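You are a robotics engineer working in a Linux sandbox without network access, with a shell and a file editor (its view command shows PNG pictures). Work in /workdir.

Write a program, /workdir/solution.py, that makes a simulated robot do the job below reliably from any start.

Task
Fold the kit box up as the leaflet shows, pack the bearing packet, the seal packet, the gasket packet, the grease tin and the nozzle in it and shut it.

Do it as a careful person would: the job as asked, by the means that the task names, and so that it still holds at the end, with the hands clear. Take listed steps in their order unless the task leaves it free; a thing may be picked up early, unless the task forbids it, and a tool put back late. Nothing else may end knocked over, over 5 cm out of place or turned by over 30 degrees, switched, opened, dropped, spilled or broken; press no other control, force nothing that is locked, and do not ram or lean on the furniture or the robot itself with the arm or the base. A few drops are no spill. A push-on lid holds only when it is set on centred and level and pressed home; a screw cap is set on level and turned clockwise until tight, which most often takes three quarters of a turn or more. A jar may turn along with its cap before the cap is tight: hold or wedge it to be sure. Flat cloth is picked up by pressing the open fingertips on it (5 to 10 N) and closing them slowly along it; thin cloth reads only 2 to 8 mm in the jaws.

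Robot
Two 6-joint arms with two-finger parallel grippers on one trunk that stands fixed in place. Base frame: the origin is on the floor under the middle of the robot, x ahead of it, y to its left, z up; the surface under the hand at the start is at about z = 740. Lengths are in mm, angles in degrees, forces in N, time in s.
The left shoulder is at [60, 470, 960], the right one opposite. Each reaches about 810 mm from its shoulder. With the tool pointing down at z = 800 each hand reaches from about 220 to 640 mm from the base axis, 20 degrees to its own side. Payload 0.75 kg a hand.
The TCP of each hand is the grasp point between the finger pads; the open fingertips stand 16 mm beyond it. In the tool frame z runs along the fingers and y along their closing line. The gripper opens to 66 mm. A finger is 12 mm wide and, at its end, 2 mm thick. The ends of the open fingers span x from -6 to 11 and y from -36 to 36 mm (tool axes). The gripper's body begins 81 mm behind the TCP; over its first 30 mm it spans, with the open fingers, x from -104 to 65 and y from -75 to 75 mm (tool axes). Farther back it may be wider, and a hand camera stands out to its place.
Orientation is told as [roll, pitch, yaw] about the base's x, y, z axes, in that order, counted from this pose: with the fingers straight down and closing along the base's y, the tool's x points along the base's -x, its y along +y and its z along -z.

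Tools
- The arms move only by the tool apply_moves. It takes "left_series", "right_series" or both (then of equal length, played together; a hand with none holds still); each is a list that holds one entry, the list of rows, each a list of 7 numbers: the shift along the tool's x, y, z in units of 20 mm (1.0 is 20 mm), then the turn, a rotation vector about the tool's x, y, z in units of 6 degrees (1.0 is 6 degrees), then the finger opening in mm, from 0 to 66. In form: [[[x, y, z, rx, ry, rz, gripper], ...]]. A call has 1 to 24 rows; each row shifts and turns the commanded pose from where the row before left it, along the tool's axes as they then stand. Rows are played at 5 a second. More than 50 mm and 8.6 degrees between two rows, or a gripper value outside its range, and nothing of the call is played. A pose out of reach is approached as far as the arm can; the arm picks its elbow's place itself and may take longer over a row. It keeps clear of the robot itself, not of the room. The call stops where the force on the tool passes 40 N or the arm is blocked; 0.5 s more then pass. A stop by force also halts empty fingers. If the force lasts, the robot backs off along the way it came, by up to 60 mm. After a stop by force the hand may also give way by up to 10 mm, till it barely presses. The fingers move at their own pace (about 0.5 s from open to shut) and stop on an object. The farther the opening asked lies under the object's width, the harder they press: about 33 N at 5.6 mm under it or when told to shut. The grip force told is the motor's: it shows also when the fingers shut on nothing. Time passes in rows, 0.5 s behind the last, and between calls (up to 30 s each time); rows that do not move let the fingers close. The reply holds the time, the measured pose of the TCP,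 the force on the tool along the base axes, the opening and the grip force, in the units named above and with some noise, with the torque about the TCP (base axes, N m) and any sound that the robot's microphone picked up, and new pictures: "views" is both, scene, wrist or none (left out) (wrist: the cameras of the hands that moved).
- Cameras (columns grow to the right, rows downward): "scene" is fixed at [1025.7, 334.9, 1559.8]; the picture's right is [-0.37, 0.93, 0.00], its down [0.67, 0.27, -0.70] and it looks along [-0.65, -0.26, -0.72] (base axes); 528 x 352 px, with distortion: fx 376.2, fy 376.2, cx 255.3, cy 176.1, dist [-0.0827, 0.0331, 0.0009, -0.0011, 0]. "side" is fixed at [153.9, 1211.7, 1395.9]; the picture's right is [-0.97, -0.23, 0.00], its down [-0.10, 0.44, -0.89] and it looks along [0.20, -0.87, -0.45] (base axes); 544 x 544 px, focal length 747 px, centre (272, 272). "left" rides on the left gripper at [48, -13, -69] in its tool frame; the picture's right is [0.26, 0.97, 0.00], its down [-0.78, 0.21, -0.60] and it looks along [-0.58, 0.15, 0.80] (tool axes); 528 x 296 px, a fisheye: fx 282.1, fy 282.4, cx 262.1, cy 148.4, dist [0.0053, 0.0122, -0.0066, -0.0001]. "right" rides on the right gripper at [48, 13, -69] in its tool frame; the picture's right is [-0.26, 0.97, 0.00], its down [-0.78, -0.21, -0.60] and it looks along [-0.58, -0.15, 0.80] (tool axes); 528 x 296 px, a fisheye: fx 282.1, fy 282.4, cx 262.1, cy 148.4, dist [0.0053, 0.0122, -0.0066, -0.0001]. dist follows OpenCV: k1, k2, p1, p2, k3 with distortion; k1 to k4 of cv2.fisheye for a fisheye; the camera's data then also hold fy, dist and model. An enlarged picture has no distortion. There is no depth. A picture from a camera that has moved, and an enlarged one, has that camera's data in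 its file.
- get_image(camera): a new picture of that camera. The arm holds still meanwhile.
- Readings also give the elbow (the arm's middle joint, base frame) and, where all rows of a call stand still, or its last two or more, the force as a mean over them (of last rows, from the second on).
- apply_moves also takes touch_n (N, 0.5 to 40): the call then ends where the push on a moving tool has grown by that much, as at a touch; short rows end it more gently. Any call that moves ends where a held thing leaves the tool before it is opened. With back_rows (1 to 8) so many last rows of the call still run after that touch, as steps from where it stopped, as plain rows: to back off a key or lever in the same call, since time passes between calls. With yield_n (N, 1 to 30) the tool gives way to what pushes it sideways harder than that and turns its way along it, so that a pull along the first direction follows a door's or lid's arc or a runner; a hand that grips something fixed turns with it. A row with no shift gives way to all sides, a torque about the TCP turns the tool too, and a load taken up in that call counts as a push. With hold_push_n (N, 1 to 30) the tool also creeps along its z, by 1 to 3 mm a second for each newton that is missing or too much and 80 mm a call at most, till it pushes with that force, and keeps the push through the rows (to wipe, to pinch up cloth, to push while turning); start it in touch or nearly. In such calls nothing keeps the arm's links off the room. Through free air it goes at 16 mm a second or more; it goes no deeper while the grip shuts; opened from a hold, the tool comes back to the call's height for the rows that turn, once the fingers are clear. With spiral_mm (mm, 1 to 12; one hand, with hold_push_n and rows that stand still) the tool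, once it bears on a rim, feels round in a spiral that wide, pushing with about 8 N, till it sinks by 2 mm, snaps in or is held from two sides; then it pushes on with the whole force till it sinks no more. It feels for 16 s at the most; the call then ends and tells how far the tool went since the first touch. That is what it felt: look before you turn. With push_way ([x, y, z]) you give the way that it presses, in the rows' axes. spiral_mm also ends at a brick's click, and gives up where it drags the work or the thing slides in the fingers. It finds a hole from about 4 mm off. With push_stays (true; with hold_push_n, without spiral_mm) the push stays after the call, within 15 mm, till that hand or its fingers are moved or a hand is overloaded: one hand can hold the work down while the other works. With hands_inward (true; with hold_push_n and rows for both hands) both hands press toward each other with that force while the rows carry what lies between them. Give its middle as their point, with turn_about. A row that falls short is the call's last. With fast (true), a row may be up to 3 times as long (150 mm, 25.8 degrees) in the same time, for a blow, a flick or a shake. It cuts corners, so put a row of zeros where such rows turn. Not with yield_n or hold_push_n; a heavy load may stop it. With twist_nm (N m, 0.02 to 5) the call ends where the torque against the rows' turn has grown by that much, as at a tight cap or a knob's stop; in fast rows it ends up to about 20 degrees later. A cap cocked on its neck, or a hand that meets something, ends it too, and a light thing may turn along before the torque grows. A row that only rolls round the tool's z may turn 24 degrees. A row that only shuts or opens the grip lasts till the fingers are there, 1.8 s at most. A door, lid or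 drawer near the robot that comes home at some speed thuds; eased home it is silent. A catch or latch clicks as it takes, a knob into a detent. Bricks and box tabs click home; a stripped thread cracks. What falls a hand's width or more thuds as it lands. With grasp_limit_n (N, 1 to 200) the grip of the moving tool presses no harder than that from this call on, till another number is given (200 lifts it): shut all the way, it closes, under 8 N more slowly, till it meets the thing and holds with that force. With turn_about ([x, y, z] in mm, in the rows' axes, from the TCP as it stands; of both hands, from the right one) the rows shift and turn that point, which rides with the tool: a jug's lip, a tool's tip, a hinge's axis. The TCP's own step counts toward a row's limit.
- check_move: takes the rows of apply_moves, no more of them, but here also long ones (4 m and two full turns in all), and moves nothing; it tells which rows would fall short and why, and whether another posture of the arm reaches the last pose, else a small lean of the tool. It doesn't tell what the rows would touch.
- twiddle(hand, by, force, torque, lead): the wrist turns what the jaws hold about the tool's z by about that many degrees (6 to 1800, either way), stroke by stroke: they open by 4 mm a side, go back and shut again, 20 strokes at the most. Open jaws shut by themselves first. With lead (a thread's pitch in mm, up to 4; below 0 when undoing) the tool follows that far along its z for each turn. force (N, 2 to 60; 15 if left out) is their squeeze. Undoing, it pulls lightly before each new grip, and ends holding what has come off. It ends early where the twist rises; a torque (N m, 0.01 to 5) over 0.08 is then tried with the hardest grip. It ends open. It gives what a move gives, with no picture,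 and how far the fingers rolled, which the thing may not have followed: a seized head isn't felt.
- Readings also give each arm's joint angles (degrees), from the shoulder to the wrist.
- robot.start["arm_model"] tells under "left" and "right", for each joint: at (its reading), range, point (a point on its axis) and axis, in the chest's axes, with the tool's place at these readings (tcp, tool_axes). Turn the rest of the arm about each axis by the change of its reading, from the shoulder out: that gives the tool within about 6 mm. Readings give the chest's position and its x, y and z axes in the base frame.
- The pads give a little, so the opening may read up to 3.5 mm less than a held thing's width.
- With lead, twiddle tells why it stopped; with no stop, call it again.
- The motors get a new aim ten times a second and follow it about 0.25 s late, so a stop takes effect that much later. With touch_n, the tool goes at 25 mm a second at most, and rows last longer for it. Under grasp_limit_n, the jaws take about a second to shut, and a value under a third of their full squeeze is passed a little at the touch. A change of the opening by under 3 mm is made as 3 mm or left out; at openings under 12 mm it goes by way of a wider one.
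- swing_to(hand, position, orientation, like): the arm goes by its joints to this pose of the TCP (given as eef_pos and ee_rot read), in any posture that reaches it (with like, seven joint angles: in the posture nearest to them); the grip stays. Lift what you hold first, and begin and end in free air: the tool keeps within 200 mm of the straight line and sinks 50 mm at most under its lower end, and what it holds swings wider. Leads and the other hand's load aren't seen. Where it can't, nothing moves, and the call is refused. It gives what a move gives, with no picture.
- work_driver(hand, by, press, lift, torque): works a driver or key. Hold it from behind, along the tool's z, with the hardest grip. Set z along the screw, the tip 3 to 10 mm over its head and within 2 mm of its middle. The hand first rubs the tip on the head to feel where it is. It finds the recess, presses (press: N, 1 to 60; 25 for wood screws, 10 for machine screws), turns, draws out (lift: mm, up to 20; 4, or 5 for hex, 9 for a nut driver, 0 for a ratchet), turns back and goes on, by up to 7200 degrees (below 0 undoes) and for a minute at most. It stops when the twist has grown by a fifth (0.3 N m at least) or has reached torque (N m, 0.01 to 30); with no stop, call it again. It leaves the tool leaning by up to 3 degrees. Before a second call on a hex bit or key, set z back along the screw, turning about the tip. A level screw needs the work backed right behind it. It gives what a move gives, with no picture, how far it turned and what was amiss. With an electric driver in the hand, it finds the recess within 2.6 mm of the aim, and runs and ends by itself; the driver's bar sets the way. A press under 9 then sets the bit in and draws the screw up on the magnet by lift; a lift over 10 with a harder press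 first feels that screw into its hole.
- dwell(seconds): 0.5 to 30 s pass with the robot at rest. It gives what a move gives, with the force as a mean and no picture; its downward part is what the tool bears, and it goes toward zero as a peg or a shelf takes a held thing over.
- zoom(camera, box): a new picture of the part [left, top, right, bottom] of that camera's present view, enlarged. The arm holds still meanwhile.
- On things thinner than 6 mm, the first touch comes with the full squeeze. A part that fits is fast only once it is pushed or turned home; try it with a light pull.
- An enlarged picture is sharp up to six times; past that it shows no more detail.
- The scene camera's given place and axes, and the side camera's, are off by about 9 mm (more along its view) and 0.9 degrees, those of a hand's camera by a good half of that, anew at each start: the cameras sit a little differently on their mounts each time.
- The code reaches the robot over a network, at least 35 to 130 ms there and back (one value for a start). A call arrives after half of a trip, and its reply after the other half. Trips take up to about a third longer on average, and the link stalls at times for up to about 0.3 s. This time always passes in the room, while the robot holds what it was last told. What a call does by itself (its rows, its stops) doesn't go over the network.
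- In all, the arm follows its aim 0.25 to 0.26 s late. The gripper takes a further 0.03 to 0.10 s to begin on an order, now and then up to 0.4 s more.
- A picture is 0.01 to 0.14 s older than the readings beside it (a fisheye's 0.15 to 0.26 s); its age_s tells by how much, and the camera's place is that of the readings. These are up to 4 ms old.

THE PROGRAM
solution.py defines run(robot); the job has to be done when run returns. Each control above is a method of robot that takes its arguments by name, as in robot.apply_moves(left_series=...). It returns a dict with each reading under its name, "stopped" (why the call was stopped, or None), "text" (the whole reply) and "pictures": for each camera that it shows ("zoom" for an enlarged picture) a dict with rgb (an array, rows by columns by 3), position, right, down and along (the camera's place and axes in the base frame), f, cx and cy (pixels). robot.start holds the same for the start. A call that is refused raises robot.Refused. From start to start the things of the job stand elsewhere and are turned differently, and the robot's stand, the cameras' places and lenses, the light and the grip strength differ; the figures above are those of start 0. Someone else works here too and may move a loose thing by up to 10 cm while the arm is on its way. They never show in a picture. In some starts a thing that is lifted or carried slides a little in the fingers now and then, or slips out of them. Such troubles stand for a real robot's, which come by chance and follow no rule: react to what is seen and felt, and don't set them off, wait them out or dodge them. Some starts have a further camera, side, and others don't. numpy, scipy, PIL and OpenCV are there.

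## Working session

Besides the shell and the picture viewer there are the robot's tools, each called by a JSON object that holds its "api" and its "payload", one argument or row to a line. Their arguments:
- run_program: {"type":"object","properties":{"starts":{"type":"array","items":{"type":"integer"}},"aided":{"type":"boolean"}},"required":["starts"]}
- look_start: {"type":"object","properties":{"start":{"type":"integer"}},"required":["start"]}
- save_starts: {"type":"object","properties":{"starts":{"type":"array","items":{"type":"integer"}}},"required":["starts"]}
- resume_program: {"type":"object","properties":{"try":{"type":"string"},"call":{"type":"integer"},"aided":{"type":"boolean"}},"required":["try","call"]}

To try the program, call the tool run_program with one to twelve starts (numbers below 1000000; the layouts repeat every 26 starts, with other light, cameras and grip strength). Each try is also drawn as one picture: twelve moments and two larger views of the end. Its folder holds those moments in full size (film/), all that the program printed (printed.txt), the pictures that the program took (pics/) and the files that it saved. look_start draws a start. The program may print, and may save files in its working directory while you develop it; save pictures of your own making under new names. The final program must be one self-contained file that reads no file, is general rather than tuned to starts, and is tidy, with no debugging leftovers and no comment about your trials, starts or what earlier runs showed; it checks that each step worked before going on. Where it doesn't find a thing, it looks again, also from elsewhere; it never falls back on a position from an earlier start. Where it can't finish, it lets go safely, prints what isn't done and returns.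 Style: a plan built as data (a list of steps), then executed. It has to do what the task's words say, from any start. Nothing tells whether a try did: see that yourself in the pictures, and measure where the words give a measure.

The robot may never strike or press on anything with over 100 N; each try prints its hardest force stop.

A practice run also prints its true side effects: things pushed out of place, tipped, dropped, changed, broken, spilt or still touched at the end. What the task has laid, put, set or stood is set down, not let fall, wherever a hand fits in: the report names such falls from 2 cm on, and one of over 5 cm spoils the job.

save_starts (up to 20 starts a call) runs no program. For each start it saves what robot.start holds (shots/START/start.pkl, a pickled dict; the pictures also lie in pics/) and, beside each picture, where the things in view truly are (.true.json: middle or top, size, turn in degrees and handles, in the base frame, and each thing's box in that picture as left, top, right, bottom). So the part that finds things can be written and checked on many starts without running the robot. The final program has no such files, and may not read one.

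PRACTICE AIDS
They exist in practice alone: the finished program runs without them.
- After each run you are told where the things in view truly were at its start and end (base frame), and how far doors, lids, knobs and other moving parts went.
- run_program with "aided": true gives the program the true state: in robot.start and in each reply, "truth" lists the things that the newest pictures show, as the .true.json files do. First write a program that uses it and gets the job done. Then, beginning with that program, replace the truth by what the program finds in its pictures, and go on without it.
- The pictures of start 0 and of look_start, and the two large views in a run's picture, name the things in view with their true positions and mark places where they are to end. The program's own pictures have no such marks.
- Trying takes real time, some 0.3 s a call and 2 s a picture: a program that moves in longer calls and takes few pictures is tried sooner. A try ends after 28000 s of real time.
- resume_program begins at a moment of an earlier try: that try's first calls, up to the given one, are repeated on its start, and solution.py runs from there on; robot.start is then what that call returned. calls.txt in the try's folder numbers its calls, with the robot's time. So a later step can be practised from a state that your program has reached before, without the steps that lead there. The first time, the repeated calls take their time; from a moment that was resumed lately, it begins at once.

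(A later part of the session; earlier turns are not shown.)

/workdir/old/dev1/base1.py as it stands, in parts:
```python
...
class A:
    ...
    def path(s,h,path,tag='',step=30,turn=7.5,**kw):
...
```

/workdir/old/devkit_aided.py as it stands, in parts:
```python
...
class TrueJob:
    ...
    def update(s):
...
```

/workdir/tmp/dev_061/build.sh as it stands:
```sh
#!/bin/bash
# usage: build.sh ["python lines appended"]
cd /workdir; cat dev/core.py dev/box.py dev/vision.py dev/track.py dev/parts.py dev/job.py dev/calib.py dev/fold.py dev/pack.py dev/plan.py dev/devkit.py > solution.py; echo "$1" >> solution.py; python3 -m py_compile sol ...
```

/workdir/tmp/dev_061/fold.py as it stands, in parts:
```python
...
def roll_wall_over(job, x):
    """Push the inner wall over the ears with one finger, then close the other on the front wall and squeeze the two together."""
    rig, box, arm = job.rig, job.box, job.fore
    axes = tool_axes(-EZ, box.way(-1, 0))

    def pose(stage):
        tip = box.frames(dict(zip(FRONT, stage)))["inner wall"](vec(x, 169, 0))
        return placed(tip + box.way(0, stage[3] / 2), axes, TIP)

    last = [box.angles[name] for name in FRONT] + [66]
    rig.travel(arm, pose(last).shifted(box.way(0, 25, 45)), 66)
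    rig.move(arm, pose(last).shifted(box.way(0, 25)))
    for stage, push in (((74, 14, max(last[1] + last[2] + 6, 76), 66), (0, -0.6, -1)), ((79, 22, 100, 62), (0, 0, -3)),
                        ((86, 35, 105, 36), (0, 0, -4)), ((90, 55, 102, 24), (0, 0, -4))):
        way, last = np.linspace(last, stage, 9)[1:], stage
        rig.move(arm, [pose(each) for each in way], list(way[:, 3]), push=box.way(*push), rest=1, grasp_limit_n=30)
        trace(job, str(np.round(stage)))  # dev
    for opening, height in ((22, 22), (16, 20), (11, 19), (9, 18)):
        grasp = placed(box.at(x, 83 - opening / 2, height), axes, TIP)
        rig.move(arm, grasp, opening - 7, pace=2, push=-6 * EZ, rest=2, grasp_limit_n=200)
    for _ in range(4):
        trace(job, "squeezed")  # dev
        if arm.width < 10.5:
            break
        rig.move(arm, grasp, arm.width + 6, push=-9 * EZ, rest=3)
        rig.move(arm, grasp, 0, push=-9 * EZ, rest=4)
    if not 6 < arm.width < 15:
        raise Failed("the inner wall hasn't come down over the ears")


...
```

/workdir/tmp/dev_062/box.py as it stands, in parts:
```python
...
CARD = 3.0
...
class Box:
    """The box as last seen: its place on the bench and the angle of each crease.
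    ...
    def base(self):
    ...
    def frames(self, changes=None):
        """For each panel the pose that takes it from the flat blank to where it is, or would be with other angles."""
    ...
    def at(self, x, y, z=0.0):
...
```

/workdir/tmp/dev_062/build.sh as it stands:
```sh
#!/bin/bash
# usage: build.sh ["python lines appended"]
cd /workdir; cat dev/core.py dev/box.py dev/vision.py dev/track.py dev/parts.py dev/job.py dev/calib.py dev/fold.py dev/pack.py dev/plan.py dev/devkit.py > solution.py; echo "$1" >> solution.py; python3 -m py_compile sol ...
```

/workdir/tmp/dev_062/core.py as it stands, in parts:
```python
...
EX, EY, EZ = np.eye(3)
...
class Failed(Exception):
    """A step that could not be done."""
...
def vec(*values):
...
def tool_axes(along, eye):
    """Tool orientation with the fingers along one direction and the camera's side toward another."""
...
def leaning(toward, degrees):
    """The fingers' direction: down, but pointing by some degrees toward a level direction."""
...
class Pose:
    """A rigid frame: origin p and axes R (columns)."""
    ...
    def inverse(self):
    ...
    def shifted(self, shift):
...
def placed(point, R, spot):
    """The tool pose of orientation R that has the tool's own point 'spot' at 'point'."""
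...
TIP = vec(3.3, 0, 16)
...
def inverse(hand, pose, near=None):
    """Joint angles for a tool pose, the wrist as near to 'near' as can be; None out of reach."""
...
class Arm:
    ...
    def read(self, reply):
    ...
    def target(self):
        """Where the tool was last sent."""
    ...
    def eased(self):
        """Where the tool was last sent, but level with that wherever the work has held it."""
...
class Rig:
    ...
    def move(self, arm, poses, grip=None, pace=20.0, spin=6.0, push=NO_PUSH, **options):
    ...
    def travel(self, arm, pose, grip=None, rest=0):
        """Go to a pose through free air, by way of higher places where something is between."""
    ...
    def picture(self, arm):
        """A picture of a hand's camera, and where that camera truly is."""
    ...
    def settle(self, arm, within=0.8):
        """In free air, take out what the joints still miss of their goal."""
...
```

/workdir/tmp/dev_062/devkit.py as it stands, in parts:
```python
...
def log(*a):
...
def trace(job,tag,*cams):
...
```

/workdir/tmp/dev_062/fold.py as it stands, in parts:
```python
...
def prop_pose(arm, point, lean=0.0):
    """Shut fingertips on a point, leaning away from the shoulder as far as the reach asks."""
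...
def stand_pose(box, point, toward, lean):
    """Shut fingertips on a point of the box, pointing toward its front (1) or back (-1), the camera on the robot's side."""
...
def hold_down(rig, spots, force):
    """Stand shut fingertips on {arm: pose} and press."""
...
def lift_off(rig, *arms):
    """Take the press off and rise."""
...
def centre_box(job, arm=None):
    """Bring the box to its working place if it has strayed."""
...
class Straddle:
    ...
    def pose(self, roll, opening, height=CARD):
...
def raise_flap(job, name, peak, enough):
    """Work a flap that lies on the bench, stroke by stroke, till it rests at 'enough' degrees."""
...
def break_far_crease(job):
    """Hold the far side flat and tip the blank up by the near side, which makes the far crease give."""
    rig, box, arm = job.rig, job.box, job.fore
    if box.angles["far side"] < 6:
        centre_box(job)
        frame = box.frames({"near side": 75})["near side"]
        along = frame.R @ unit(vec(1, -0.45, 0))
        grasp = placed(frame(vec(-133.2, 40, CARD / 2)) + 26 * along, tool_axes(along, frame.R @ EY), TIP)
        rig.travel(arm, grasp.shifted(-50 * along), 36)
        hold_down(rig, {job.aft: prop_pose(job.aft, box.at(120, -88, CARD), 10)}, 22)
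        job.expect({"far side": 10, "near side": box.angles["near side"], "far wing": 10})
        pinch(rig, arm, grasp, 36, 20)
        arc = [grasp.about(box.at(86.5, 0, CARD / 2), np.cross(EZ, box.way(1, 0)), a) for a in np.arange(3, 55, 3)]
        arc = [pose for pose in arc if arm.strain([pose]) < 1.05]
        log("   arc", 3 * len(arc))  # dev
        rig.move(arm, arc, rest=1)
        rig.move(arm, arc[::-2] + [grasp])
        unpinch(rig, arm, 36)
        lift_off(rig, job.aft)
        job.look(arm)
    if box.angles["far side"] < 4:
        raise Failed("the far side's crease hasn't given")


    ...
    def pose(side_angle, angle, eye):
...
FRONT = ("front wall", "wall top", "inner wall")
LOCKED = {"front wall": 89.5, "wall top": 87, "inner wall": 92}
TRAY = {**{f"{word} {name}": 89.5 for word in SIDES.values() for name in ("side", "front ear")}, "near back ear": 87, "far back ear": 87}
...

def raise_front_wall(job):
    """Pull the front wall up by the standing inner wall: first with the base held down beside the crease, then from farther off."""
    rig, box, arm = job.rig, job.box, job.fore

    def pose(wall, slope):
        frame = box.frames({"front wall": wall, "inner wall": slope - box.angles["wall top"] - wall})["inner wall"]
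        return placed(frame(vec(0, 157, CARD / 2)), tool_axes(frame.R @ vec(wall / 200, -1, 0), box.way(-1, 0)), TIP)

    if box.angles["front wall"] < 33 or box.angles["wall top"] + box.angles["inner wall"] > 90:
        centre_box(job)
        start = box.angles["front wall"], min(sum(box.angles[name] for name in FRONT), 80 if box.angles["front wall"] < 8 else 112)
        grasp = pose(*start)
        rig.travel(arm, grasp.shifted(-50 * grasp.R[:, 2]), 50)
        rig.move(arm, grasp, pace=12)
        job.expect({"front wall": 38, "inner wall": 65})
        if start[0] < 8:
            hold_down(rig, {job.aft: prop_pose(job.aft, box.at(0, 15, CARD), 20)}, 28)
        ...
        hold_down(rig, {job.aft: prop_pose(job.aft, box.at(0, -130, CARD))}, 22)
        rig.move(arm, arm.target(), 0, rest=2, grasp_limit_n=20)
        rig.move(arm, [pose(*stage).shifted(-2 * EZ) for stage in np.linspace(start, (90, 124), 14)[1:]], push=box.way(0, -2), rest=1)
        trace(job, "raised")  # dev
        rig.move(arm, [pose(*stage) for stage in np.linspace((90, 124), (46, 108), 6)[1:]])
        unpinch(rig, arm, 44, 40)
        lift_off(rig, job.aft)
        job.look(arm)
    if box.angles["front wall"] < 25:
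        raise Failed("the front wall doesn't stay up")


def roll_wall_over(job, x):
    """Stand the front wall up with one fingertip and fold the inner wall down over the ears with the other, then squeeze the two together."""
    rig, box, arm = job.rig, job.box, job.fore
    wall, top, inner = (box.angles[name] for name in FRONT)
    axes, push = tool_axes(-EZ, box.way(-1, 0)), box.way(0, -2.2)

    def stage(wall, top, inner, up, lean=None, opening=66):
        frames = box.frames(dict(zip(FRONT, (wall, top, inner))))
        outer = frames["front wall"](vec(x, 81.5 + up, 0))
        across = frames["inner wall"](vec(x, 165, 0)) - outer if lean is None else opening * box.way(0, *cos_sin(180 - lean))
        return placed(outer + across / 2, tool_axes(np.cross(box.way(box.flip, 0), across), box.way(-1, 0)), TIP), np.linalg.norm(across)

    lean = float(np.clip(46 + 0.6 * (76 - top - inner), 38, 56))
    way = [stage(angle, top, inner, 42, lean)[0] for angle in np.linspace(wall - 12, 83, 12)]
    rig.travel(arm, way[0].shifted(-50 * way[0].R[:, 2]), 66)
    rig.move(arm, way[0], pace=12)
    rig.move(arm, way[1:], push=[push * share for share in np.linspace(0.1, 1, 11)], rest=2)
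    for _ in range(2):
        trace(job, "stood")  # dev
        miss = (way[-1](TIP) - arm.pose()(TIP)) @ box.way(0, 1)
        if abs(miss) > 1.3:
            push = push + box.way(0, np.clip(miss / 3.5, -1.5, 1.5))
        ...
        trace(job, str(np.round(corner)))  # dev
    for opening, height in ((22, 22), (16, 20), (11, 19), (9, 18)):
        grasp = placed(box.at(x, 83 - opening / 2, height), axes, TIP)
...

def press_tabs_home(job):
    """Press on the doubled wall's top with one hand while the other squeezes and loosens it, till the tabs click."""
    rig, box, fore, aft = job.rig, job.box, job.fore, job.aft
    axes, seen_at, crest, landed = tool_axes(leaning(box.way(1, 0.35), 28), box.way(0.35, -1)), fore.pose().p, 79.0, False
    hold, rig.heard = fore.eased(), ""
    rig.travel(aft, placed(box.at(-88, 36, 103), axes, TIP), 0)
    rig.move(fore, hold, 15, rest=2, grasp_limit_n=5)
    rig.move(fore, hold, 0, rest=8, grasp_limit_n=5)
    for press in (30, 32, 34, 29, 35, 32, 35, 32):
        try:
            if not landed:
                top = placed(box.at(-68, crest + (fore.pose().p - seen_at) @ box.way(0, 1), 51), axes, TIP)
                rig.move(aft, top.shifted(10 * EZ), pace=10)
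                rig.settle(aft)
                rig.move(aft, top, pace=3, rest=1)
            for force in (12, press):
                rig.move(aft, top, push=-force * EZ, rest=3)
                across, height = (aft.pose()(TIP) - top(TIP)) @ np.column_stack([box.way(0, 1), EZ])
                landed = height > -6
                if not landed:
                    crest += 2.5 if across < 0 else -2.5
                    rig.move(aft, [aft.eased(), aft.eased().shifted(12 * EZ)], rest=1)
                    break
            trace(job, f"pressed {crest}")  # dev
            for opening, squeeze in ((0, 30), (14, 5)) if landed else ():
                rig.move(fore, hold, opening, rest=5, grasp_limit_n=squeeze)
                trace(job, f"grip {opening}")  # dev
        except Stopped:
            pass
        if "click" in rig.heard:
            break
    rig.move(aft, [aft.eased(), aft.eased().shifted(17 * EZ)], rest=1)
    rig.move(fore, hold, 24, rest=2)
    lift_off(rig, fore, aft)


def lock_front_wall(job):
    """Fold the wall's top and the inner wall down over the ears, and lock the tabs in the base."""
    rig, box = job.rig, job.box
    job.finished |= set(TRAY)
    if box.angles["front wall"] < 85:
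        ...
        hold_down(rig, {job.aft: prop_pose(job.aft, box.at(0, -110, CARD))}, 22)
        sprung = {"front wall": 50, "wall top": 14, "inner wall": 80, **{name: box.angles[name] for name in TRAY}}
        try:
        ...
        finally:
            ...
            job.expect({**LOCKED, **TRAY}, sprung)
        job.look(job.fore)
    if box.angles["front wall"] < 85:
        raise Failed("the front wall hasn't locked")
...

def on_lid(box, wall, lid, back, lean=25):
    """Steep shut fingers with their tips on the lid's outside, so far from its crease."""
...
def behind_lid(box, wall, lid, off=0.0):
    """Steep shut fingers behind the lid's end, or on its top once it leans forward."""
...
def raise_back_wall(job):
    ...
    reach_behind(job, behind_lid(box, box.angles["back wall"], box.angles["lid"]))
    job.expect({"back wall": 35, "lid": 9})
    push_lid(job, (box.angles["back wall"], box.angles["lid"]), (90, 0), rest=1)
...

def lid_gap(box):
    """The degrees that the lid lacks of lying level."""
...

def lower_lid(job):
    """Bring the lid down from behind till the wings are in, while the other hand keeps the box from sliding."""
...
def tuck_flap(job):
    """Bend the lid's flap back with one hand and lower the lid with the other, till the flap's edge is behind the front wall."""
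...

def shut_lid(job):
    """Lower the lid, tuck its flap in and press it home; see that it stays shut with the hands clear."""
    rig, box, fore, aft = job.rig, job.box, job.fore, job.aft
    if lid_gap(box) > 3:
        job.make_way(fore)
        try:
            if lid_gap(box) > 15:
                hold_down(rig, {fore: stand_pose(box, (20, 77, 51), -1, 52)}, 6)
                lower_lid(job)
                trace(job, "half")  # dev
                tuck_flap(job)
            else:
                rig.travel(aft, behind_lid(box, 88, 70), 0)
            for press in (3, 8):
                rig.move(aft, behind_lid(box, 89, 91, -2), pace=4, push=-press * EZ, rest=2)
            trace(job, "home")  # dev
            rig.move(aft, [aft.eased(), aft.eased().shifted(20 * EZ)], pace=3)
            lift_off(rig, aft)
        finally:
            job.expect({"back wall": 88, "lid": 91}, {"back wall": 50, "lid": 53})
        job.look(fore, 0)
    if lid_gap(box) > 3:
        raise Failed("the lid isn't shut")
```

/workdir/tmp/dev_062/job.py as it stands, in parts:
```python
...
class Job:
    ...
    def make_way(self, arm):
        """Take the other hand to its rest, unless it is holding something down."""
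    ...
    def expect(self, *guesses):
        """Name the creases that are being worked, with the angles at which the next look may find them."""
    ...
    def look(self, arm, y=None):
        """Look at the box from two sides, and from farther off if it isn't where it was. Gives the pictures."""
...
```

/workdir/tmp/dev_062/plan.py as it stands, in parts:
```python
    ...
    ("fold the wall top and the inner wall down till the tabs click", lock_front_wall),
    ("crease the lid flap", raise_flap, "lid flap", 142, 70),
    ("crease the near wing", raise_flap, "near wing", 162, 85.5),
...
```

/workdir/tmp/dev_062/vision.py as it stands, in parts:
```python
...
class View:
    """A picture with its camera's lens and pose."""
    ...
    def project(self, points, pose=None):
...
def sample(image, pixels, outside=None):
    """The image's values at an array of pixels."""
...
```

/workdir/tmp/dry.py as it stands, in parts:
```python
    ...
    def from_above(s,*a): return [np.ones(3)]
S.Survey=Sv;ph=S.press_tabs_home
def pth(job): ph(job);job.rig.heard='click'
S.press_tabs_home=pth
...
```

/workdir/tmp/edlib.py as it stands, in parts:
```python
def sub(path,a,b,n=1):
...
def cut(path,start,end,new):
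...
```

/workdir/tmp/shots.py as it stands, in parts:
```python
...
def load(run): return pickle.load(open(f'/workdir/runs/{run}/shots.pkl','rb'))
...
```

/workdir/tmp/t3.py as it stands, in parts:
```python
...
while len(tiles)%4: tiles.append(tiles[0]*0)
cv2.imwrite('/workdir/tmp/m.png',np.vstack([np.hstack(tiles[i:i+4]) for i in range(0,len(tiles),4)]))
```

```bash
cd /workdir; cat > tmp/ed4.py <<'EOF'
import sys;sys.path.insert(0,'/workdir/tmp')
from edlib import *
F='fold.py'
cut(F,'    lean = float(np.clip(46','    for opening, height in ((22, 22)','''    def steady(push):
        for _ in range(2):
            miss = (arm.target()(TIP) - arm.pose()(TIP)) @ box.way(0, 1)
            trace(job, f"steady {push @ box.way(0, 1):.1f}")  # dev
            if abs(miss) < 2:
                break
            push = push + box.way(0, np.clip(miss / 3.5, -1.5, 1.5))
            rig.move(arm, arm.target(), push=push, rest=2)
        return push

    lean = float(np.clip(46 + 0.6 * (76 - top - inner), 38, 56))
    way = [stage(angle, top, inner, 42, lean)[0] for angle in np.linspace(wall - 12, 83, 12)]
    rig.travel(arm, way[0].shifted(-50 * way[0].R[:, 2]), 66)
    rig.move(arm, way[0], pace=12)
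    rig.move(arm, way[1:], push=[box.way(0, -force) for force in np.linspace(0.2, 2, 11)], rest=2)
    rig.move(arm, way[-1], 45, push=steady(arm.push), rest=2, grasp_limit_n=30)
    last = (83, top, inner, 42)
    for corner, change in (((80, max(top, 13), 117 - max(top, 13), 42), (0, 2.4, -2.5)), ((82, 15, 116, 38), (0, 0, -1.5)),
                           ((85, 17, 125, 33), (0, 0, 0)), ((90, 20, 132, 27), (0, -1, 0))):
        (poses, openings), last = zip(*(stage(*each) for each in np.linspace(last, corner, 6))), corner
        rig.move(arm, list(poses), list(openings), push=[arm.push + share * box.way(*change) for share in np.linspace(0.2, 1, 6)], rest=2)
        steady(arm.push)
''')
sub(F,'''    axes, push = tool_axes(-EZ, box.way(-1, 0)), box.way(0, -2.2)
''','''    axes = tool_axes(-EZ, box.way(-1, 0))
''')
sub(F,'''    if box.angles["front wall"] < 33 or box.angles["wall top"] + box.angles["inner wall"] > 90:''','''    if box.angles["front wall"] < 25:''')
sub(F,'''        raise_front_wall(job)
        centre_box(job)
''','''        centre_box(job)
''')
cut(F,'def press_tabs_home','def lock_front_wall','''def press_tabs_home(job):
    """Press on the doubled wall's top with one hand while the other squeezes and loosens it, till the tabs click."""
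    rig, box, fore, aft = job.rig, job.box, job.fore, job.aft
    axes, seen_at, crest, landed = tool_axes(leaning(box.way(1, 0.35), 28), box.way(0.35, -1)), fore.pose().p, 79.0, False
    hold, rig.heard = fore.eased(), ""
    rig.travel(aft, placed(box.at(-88, 36, 103), axes, TIP), 0)
    for press in (30, 32, 34, 29, 35, 32, 35, 32):
        try:
            rig.move(fore, hold, 15, rest=2, grasp_limit_n=5)
            rig.move(fore, hold, 0, rest=8, grasp_limit_n=5)
            if not landed:
                top = placed(box.at(-68, crest + (fore.pose().p - seen_at) @ box.way(0, 1), 51), axes, TIP)
                rig.move(aft, top.shifted(10 * EZ), pace=10)
                rig.settle(aft)
                rig.move(aft, top, pace=3, rest=1)
            for force in (12, press):
                rig.move(aft, top, push=-force * EZ, rest=3)
                across, height = (aft.pose()(TIP) - top(TIP)) @ np.column_stack([box.way(0, 1), EZ])
                landed = height > -6
                if not landed:
                    crest += 2.5 if across < 0 else -2.5
                    rig.move(aft, [aft.eased(), aft.eased().shifted(12 * EZ)], rest=1)
                    break
            trace(job, f"pressed {crest}")  # dev
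            if landed:
                rig.move(fore, hold, 0, rest=5, grasp_limit_n=30)
                rig.move(fore, hold, 14, rest=5, grasp_limit_n=5)
                if "click" in rig.heard:
                    break
                rig.move(fore, hold, 20, push=-4 * EZ, rest=4)
                rig.move(aft, top, push=-2 * EZ, rest=1)
                rig.move(fore, hold, 0, rest=5, grasp_limit_n=30)
                trace(job, "again")  # dev
        except Stopped:
            pass
    rig.move(aft, [aft.eased(), aft.eased().shifted(17 * EZ)], rest=1)
    rig.move(fore, hold, 24, rest=2)
    lift_off(rig, aft)
    lift_off(rig, fore)


''')
cut(F,'        sprung = {"front wall": 50','        job.look(job.fore)\n    if box.angles["front wall"] < 85','''        sprung = {"front wall": 52, "wall top": max(box.angles["wall top"], 12), "inner wall": 82, **{name: box.angles[name] for name in TRAY}}
        try:
            rig.heard = ""
            roll_wall_over(job, 45)
            lift_off(rig, job.aft)
            box.angles.update(TRAY, **dict(zip(FRONT, (91, 59, 121))))
            job.finished |= set(FRONT)
            sprung["wall top"] = 38
            job.look(job.aft, -110)
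            press_tabs_home(job)
            if "click" not in rig.heard:
                raise Failed("the tabs haven't clicked")
        finally:
            job.finished -= set(FRONT)
            box.angles.update(sprung)
            job.expect({**LOCKED, **TRAY} if "click" in rig.heard else sprung)
''')
sub(F,'hold, rig.heard = fore.eased(), ""','hold = fore.eased()')
sub(F,'''def on_lid(box''','''RAISED = {"back wall": 37, "lid": 8}
SPRUNG = {"back wall": 50, "lid": 53}
SHUT = {"back wall": 88, "lid": 92}


def crease_flap(job):
    """Fold the lid's flap up, and back a little if it stands too steep to rub on the front wall and hold the lid."""
    rig, box, arm = job.rig, job.box, job.aft
    raise_flap(job, "lid flap", 126, 57)
    if box.angles["lid flap"] > 79:
        way = [stand_pose(box, box.base().inverse()(box.frames({"lid flap": angle})["lid flap"](vec(0, -314, CARD))), -1, 20)
               for angle in np.linspace(box.angles["lid flap"] + 25, 36, 10)]
        job.make_way(job.fore)
        hold_down(rig, {job.fore: prop_pose(job.fore, box.at(0, -20, CARD))}, 14)
        job.expect({"lid flap": 68})
        rig.travel(arm, way[0].shifted(50 * EZ), 0)
        rig.move(arm, way, pace=12, rest=2)
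        rig.move(arm, way[::-3] + [way[0].shifted(50 * EZ)])
        lift_off(rig, job.fore)
        job.look(arm)
    if box.angles["lid flap"] > 84:
        raise Failed("the flap stands too steep")


def on_lid(box''')
sub(F,'job.expect({"back wall": 35, "lid": 9})','job.expect(RAISED)')
cut(F,'def lid_gap(box)','def lower_lid','''def lid_gap(box, shots):
    """The degrees that the lid lacks of lying level: there its print looks alike from both sides. 90 if it stands open."""
    spots = np.dstack([*np.meshgrid(np.arange(-62.0, 63), np.arange(-255.0, -150)), np.zeros((105, 125))])
    views = [(View(picture, pose), np.dstack([picture["rgb"].mean(2), fingers]).astype("f4")) for picture, pose, fingers in shots[:2]]

    def likeness(gap):
        points = box.frames({"back wall": 88, "lid": 92 - gap})["lid"](spots)
        patches = [sample(image, view.project(points)) for view, image in views]
        clear = ndimage.maximum_filter(patches[0][..., 1] + patches[1][..., 1], 17) < 0.1
        a, b = ((cv2.GaussianBlur(patch, (0, 0), 1.5) - cv2.GaussianBlur(patch, (0, 0), 4))[clear, 0] for patch in patches)
        return a @ b / (np.linalg.norm(a) * np.linalg.norm(b) + 1e-6)

    score, gap = max((likeness(gap), gap) for gap in np.arange(-6.0, 15))
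    log("   lid", round(float(score), 2), gap)  # dev
    return gap if score > 0.42 else 90.0


def look_at_lid(job):
    """Find out how the lid stands; gives its gap."""
    job.expect(SHUT, SPRUNG)
    gap = lid_gap(job.box, job.look(job.fore, 0))
    if gap < 90:
        job.box.angles.update(SHUT, lid=92 - gap)
    else:
        job.expect(SPRUNG, RAISED)
        job.look(job.aft)
    return gap


''')
cut(F,'def shut_lid',None,'''def shut_lid(job):
    """Lower the lid, tuck its flap in and press it home; see that it stays shut with the hands clear."""
    rig, box, fore, aft = job.rig, job.box, job.fore, job.aft
    gap = look_at_lid(job) if job.retrying else 90
    for presses in range(3):
        if gap <= 1 + presses:
            return
        job.make_way(fore)
        job.expect(SHUT, SPRUNG, RAISED)
        if gap == 90:
            hold_down(rig, {fore: stand_pose(box, (20, 77, 51), -1, 52)}, 6)
            lower_lid(job)
            trace(job, "half")  # dev
            tuck_flap(job)
        else:
            rig.travel(aft, behind_lid(box, 88, 72), 0)
        for push in ((0, 0, -3), (0, 0, -8), (0, -3.5, -12)):
            rig.move(aft, behind_lid(box, 89, 91, -2), pace=4, push=box.way(*push), rest=2)
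        trace(job, "home")  # dev
        rig.move(aft, [aft.eased(), aft.eased().shifted(20 * EZ)], pace=3)
        lift_off(rig, aft)
        gap = look_at_lid(job)
    if gap > 3:
        raise Failed("the lid isn't shut")
''')
sub('plan.py','("crease the lid flap", raise_flap, "lid flap", 142, 70),','("crease the lid flap", crease_flap),')
EOF
python3 tmp/ed4.py; cat >> tmp/dry.py <<'EOF'
EOF
python3 - <<'EOF'
s=open('/workdir/tmp/dry.py').read()
s=s.replace("S.Survey=Sv;","S.Survey=Sv;S.lid_gap=lambda *a:0;")
s=s.replace("def pth(job): ph(job);job.rig.heard='click'","def pth(job): job.rig.heard='click';ph(job)")
open('/workdir/tmp/dry.py','w').write(s)
s=open('/workdir/tmp/t3.py').read()
i=s.index('            pics=sh');s=s[:i]+'''            pics=sh[i-e[2]:i][:2];fi=pickle.load(open(f'/workdir/runs/{r}/ck2.pkl','rb'))['arms'][pics[0][1]]['fingers'];kn=pics[-1][5]
            S.log=lambda *a:print(*a,end=' ')
            S.lid_gap(S.Box(e[3],e[4]),[(dict(p[2],rgb=cv2.imdecode(p[3],1)),S.Pose(*p[4]),fi) for p in pics]);print('true %.1f'%(180-kn['kit box back wall']['now']-kn['kit box lid']['now']),end=';')
'''
open('/workdir/tmp/t3.py','w').write(s)
EOF
dev/build.sh; python3 tmp/dry.py 0 15; python3 tmp/t3.py 061_start{0,2,5,10,15} 062_start{1,10,17,24,7}
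```

```text
0 END @587 4s cpu 5 rows 4654 tops ['38/0'] 
   15:TROUBLE 585 crease the lid flap - the flap stands too steep []
15 END @676 9s cpu 10 rows 5280 tops ['38/0', '38/0', '38/0', '38/0', '38/0'] 
   15:TROUBLE 674 crease the lid flap - the flap stands too steep []
   lid 0.86 -3.0 true -2.5;   lid 0.73 -2.0 true -2.4;   lid 0.73 4.0 true 4.0;   lid 0.74 4.0 true 4.0;   lid 0.53 2.0 true 3.1;   lid 0.78 3.0 true 2.2;   lid 0.76 1.0 true 2.3;   lid 0.63 -3.0 true -2.5;   lid 0.06 4.0 true 78.6;   lid 0.75 -2.0 true -2.5;   lid 0.89 -2.0 true -2.5;   lid 0.53 -3.0 true -2.5;   lid 0.77 10.0 true 9.3;   lid 0.55 9.0 true 9.3;   lid 0.22 0.0 true 3.6;   lid 0.77 4.0 true 3.6;   lid 0.27 -2.0 true -1.2;
```

```bash
cd /workdir; ls; wc -l dev/*.py
```

```text
__pycache__
dev
old
pics
runs
shots
solution.py
start0
tmp
    68 dev/box.py
    67 dev/calib.py
   387 dev/core.py
    85 dev/devkit.py
   685 dev/fold.py
    84 dev/job.py
   270 dev/pack.py
   114 dev/parts.py
    66 dev/plan.py
   203 dev/track.py
   204 dev/vision.py
  2233 total
```

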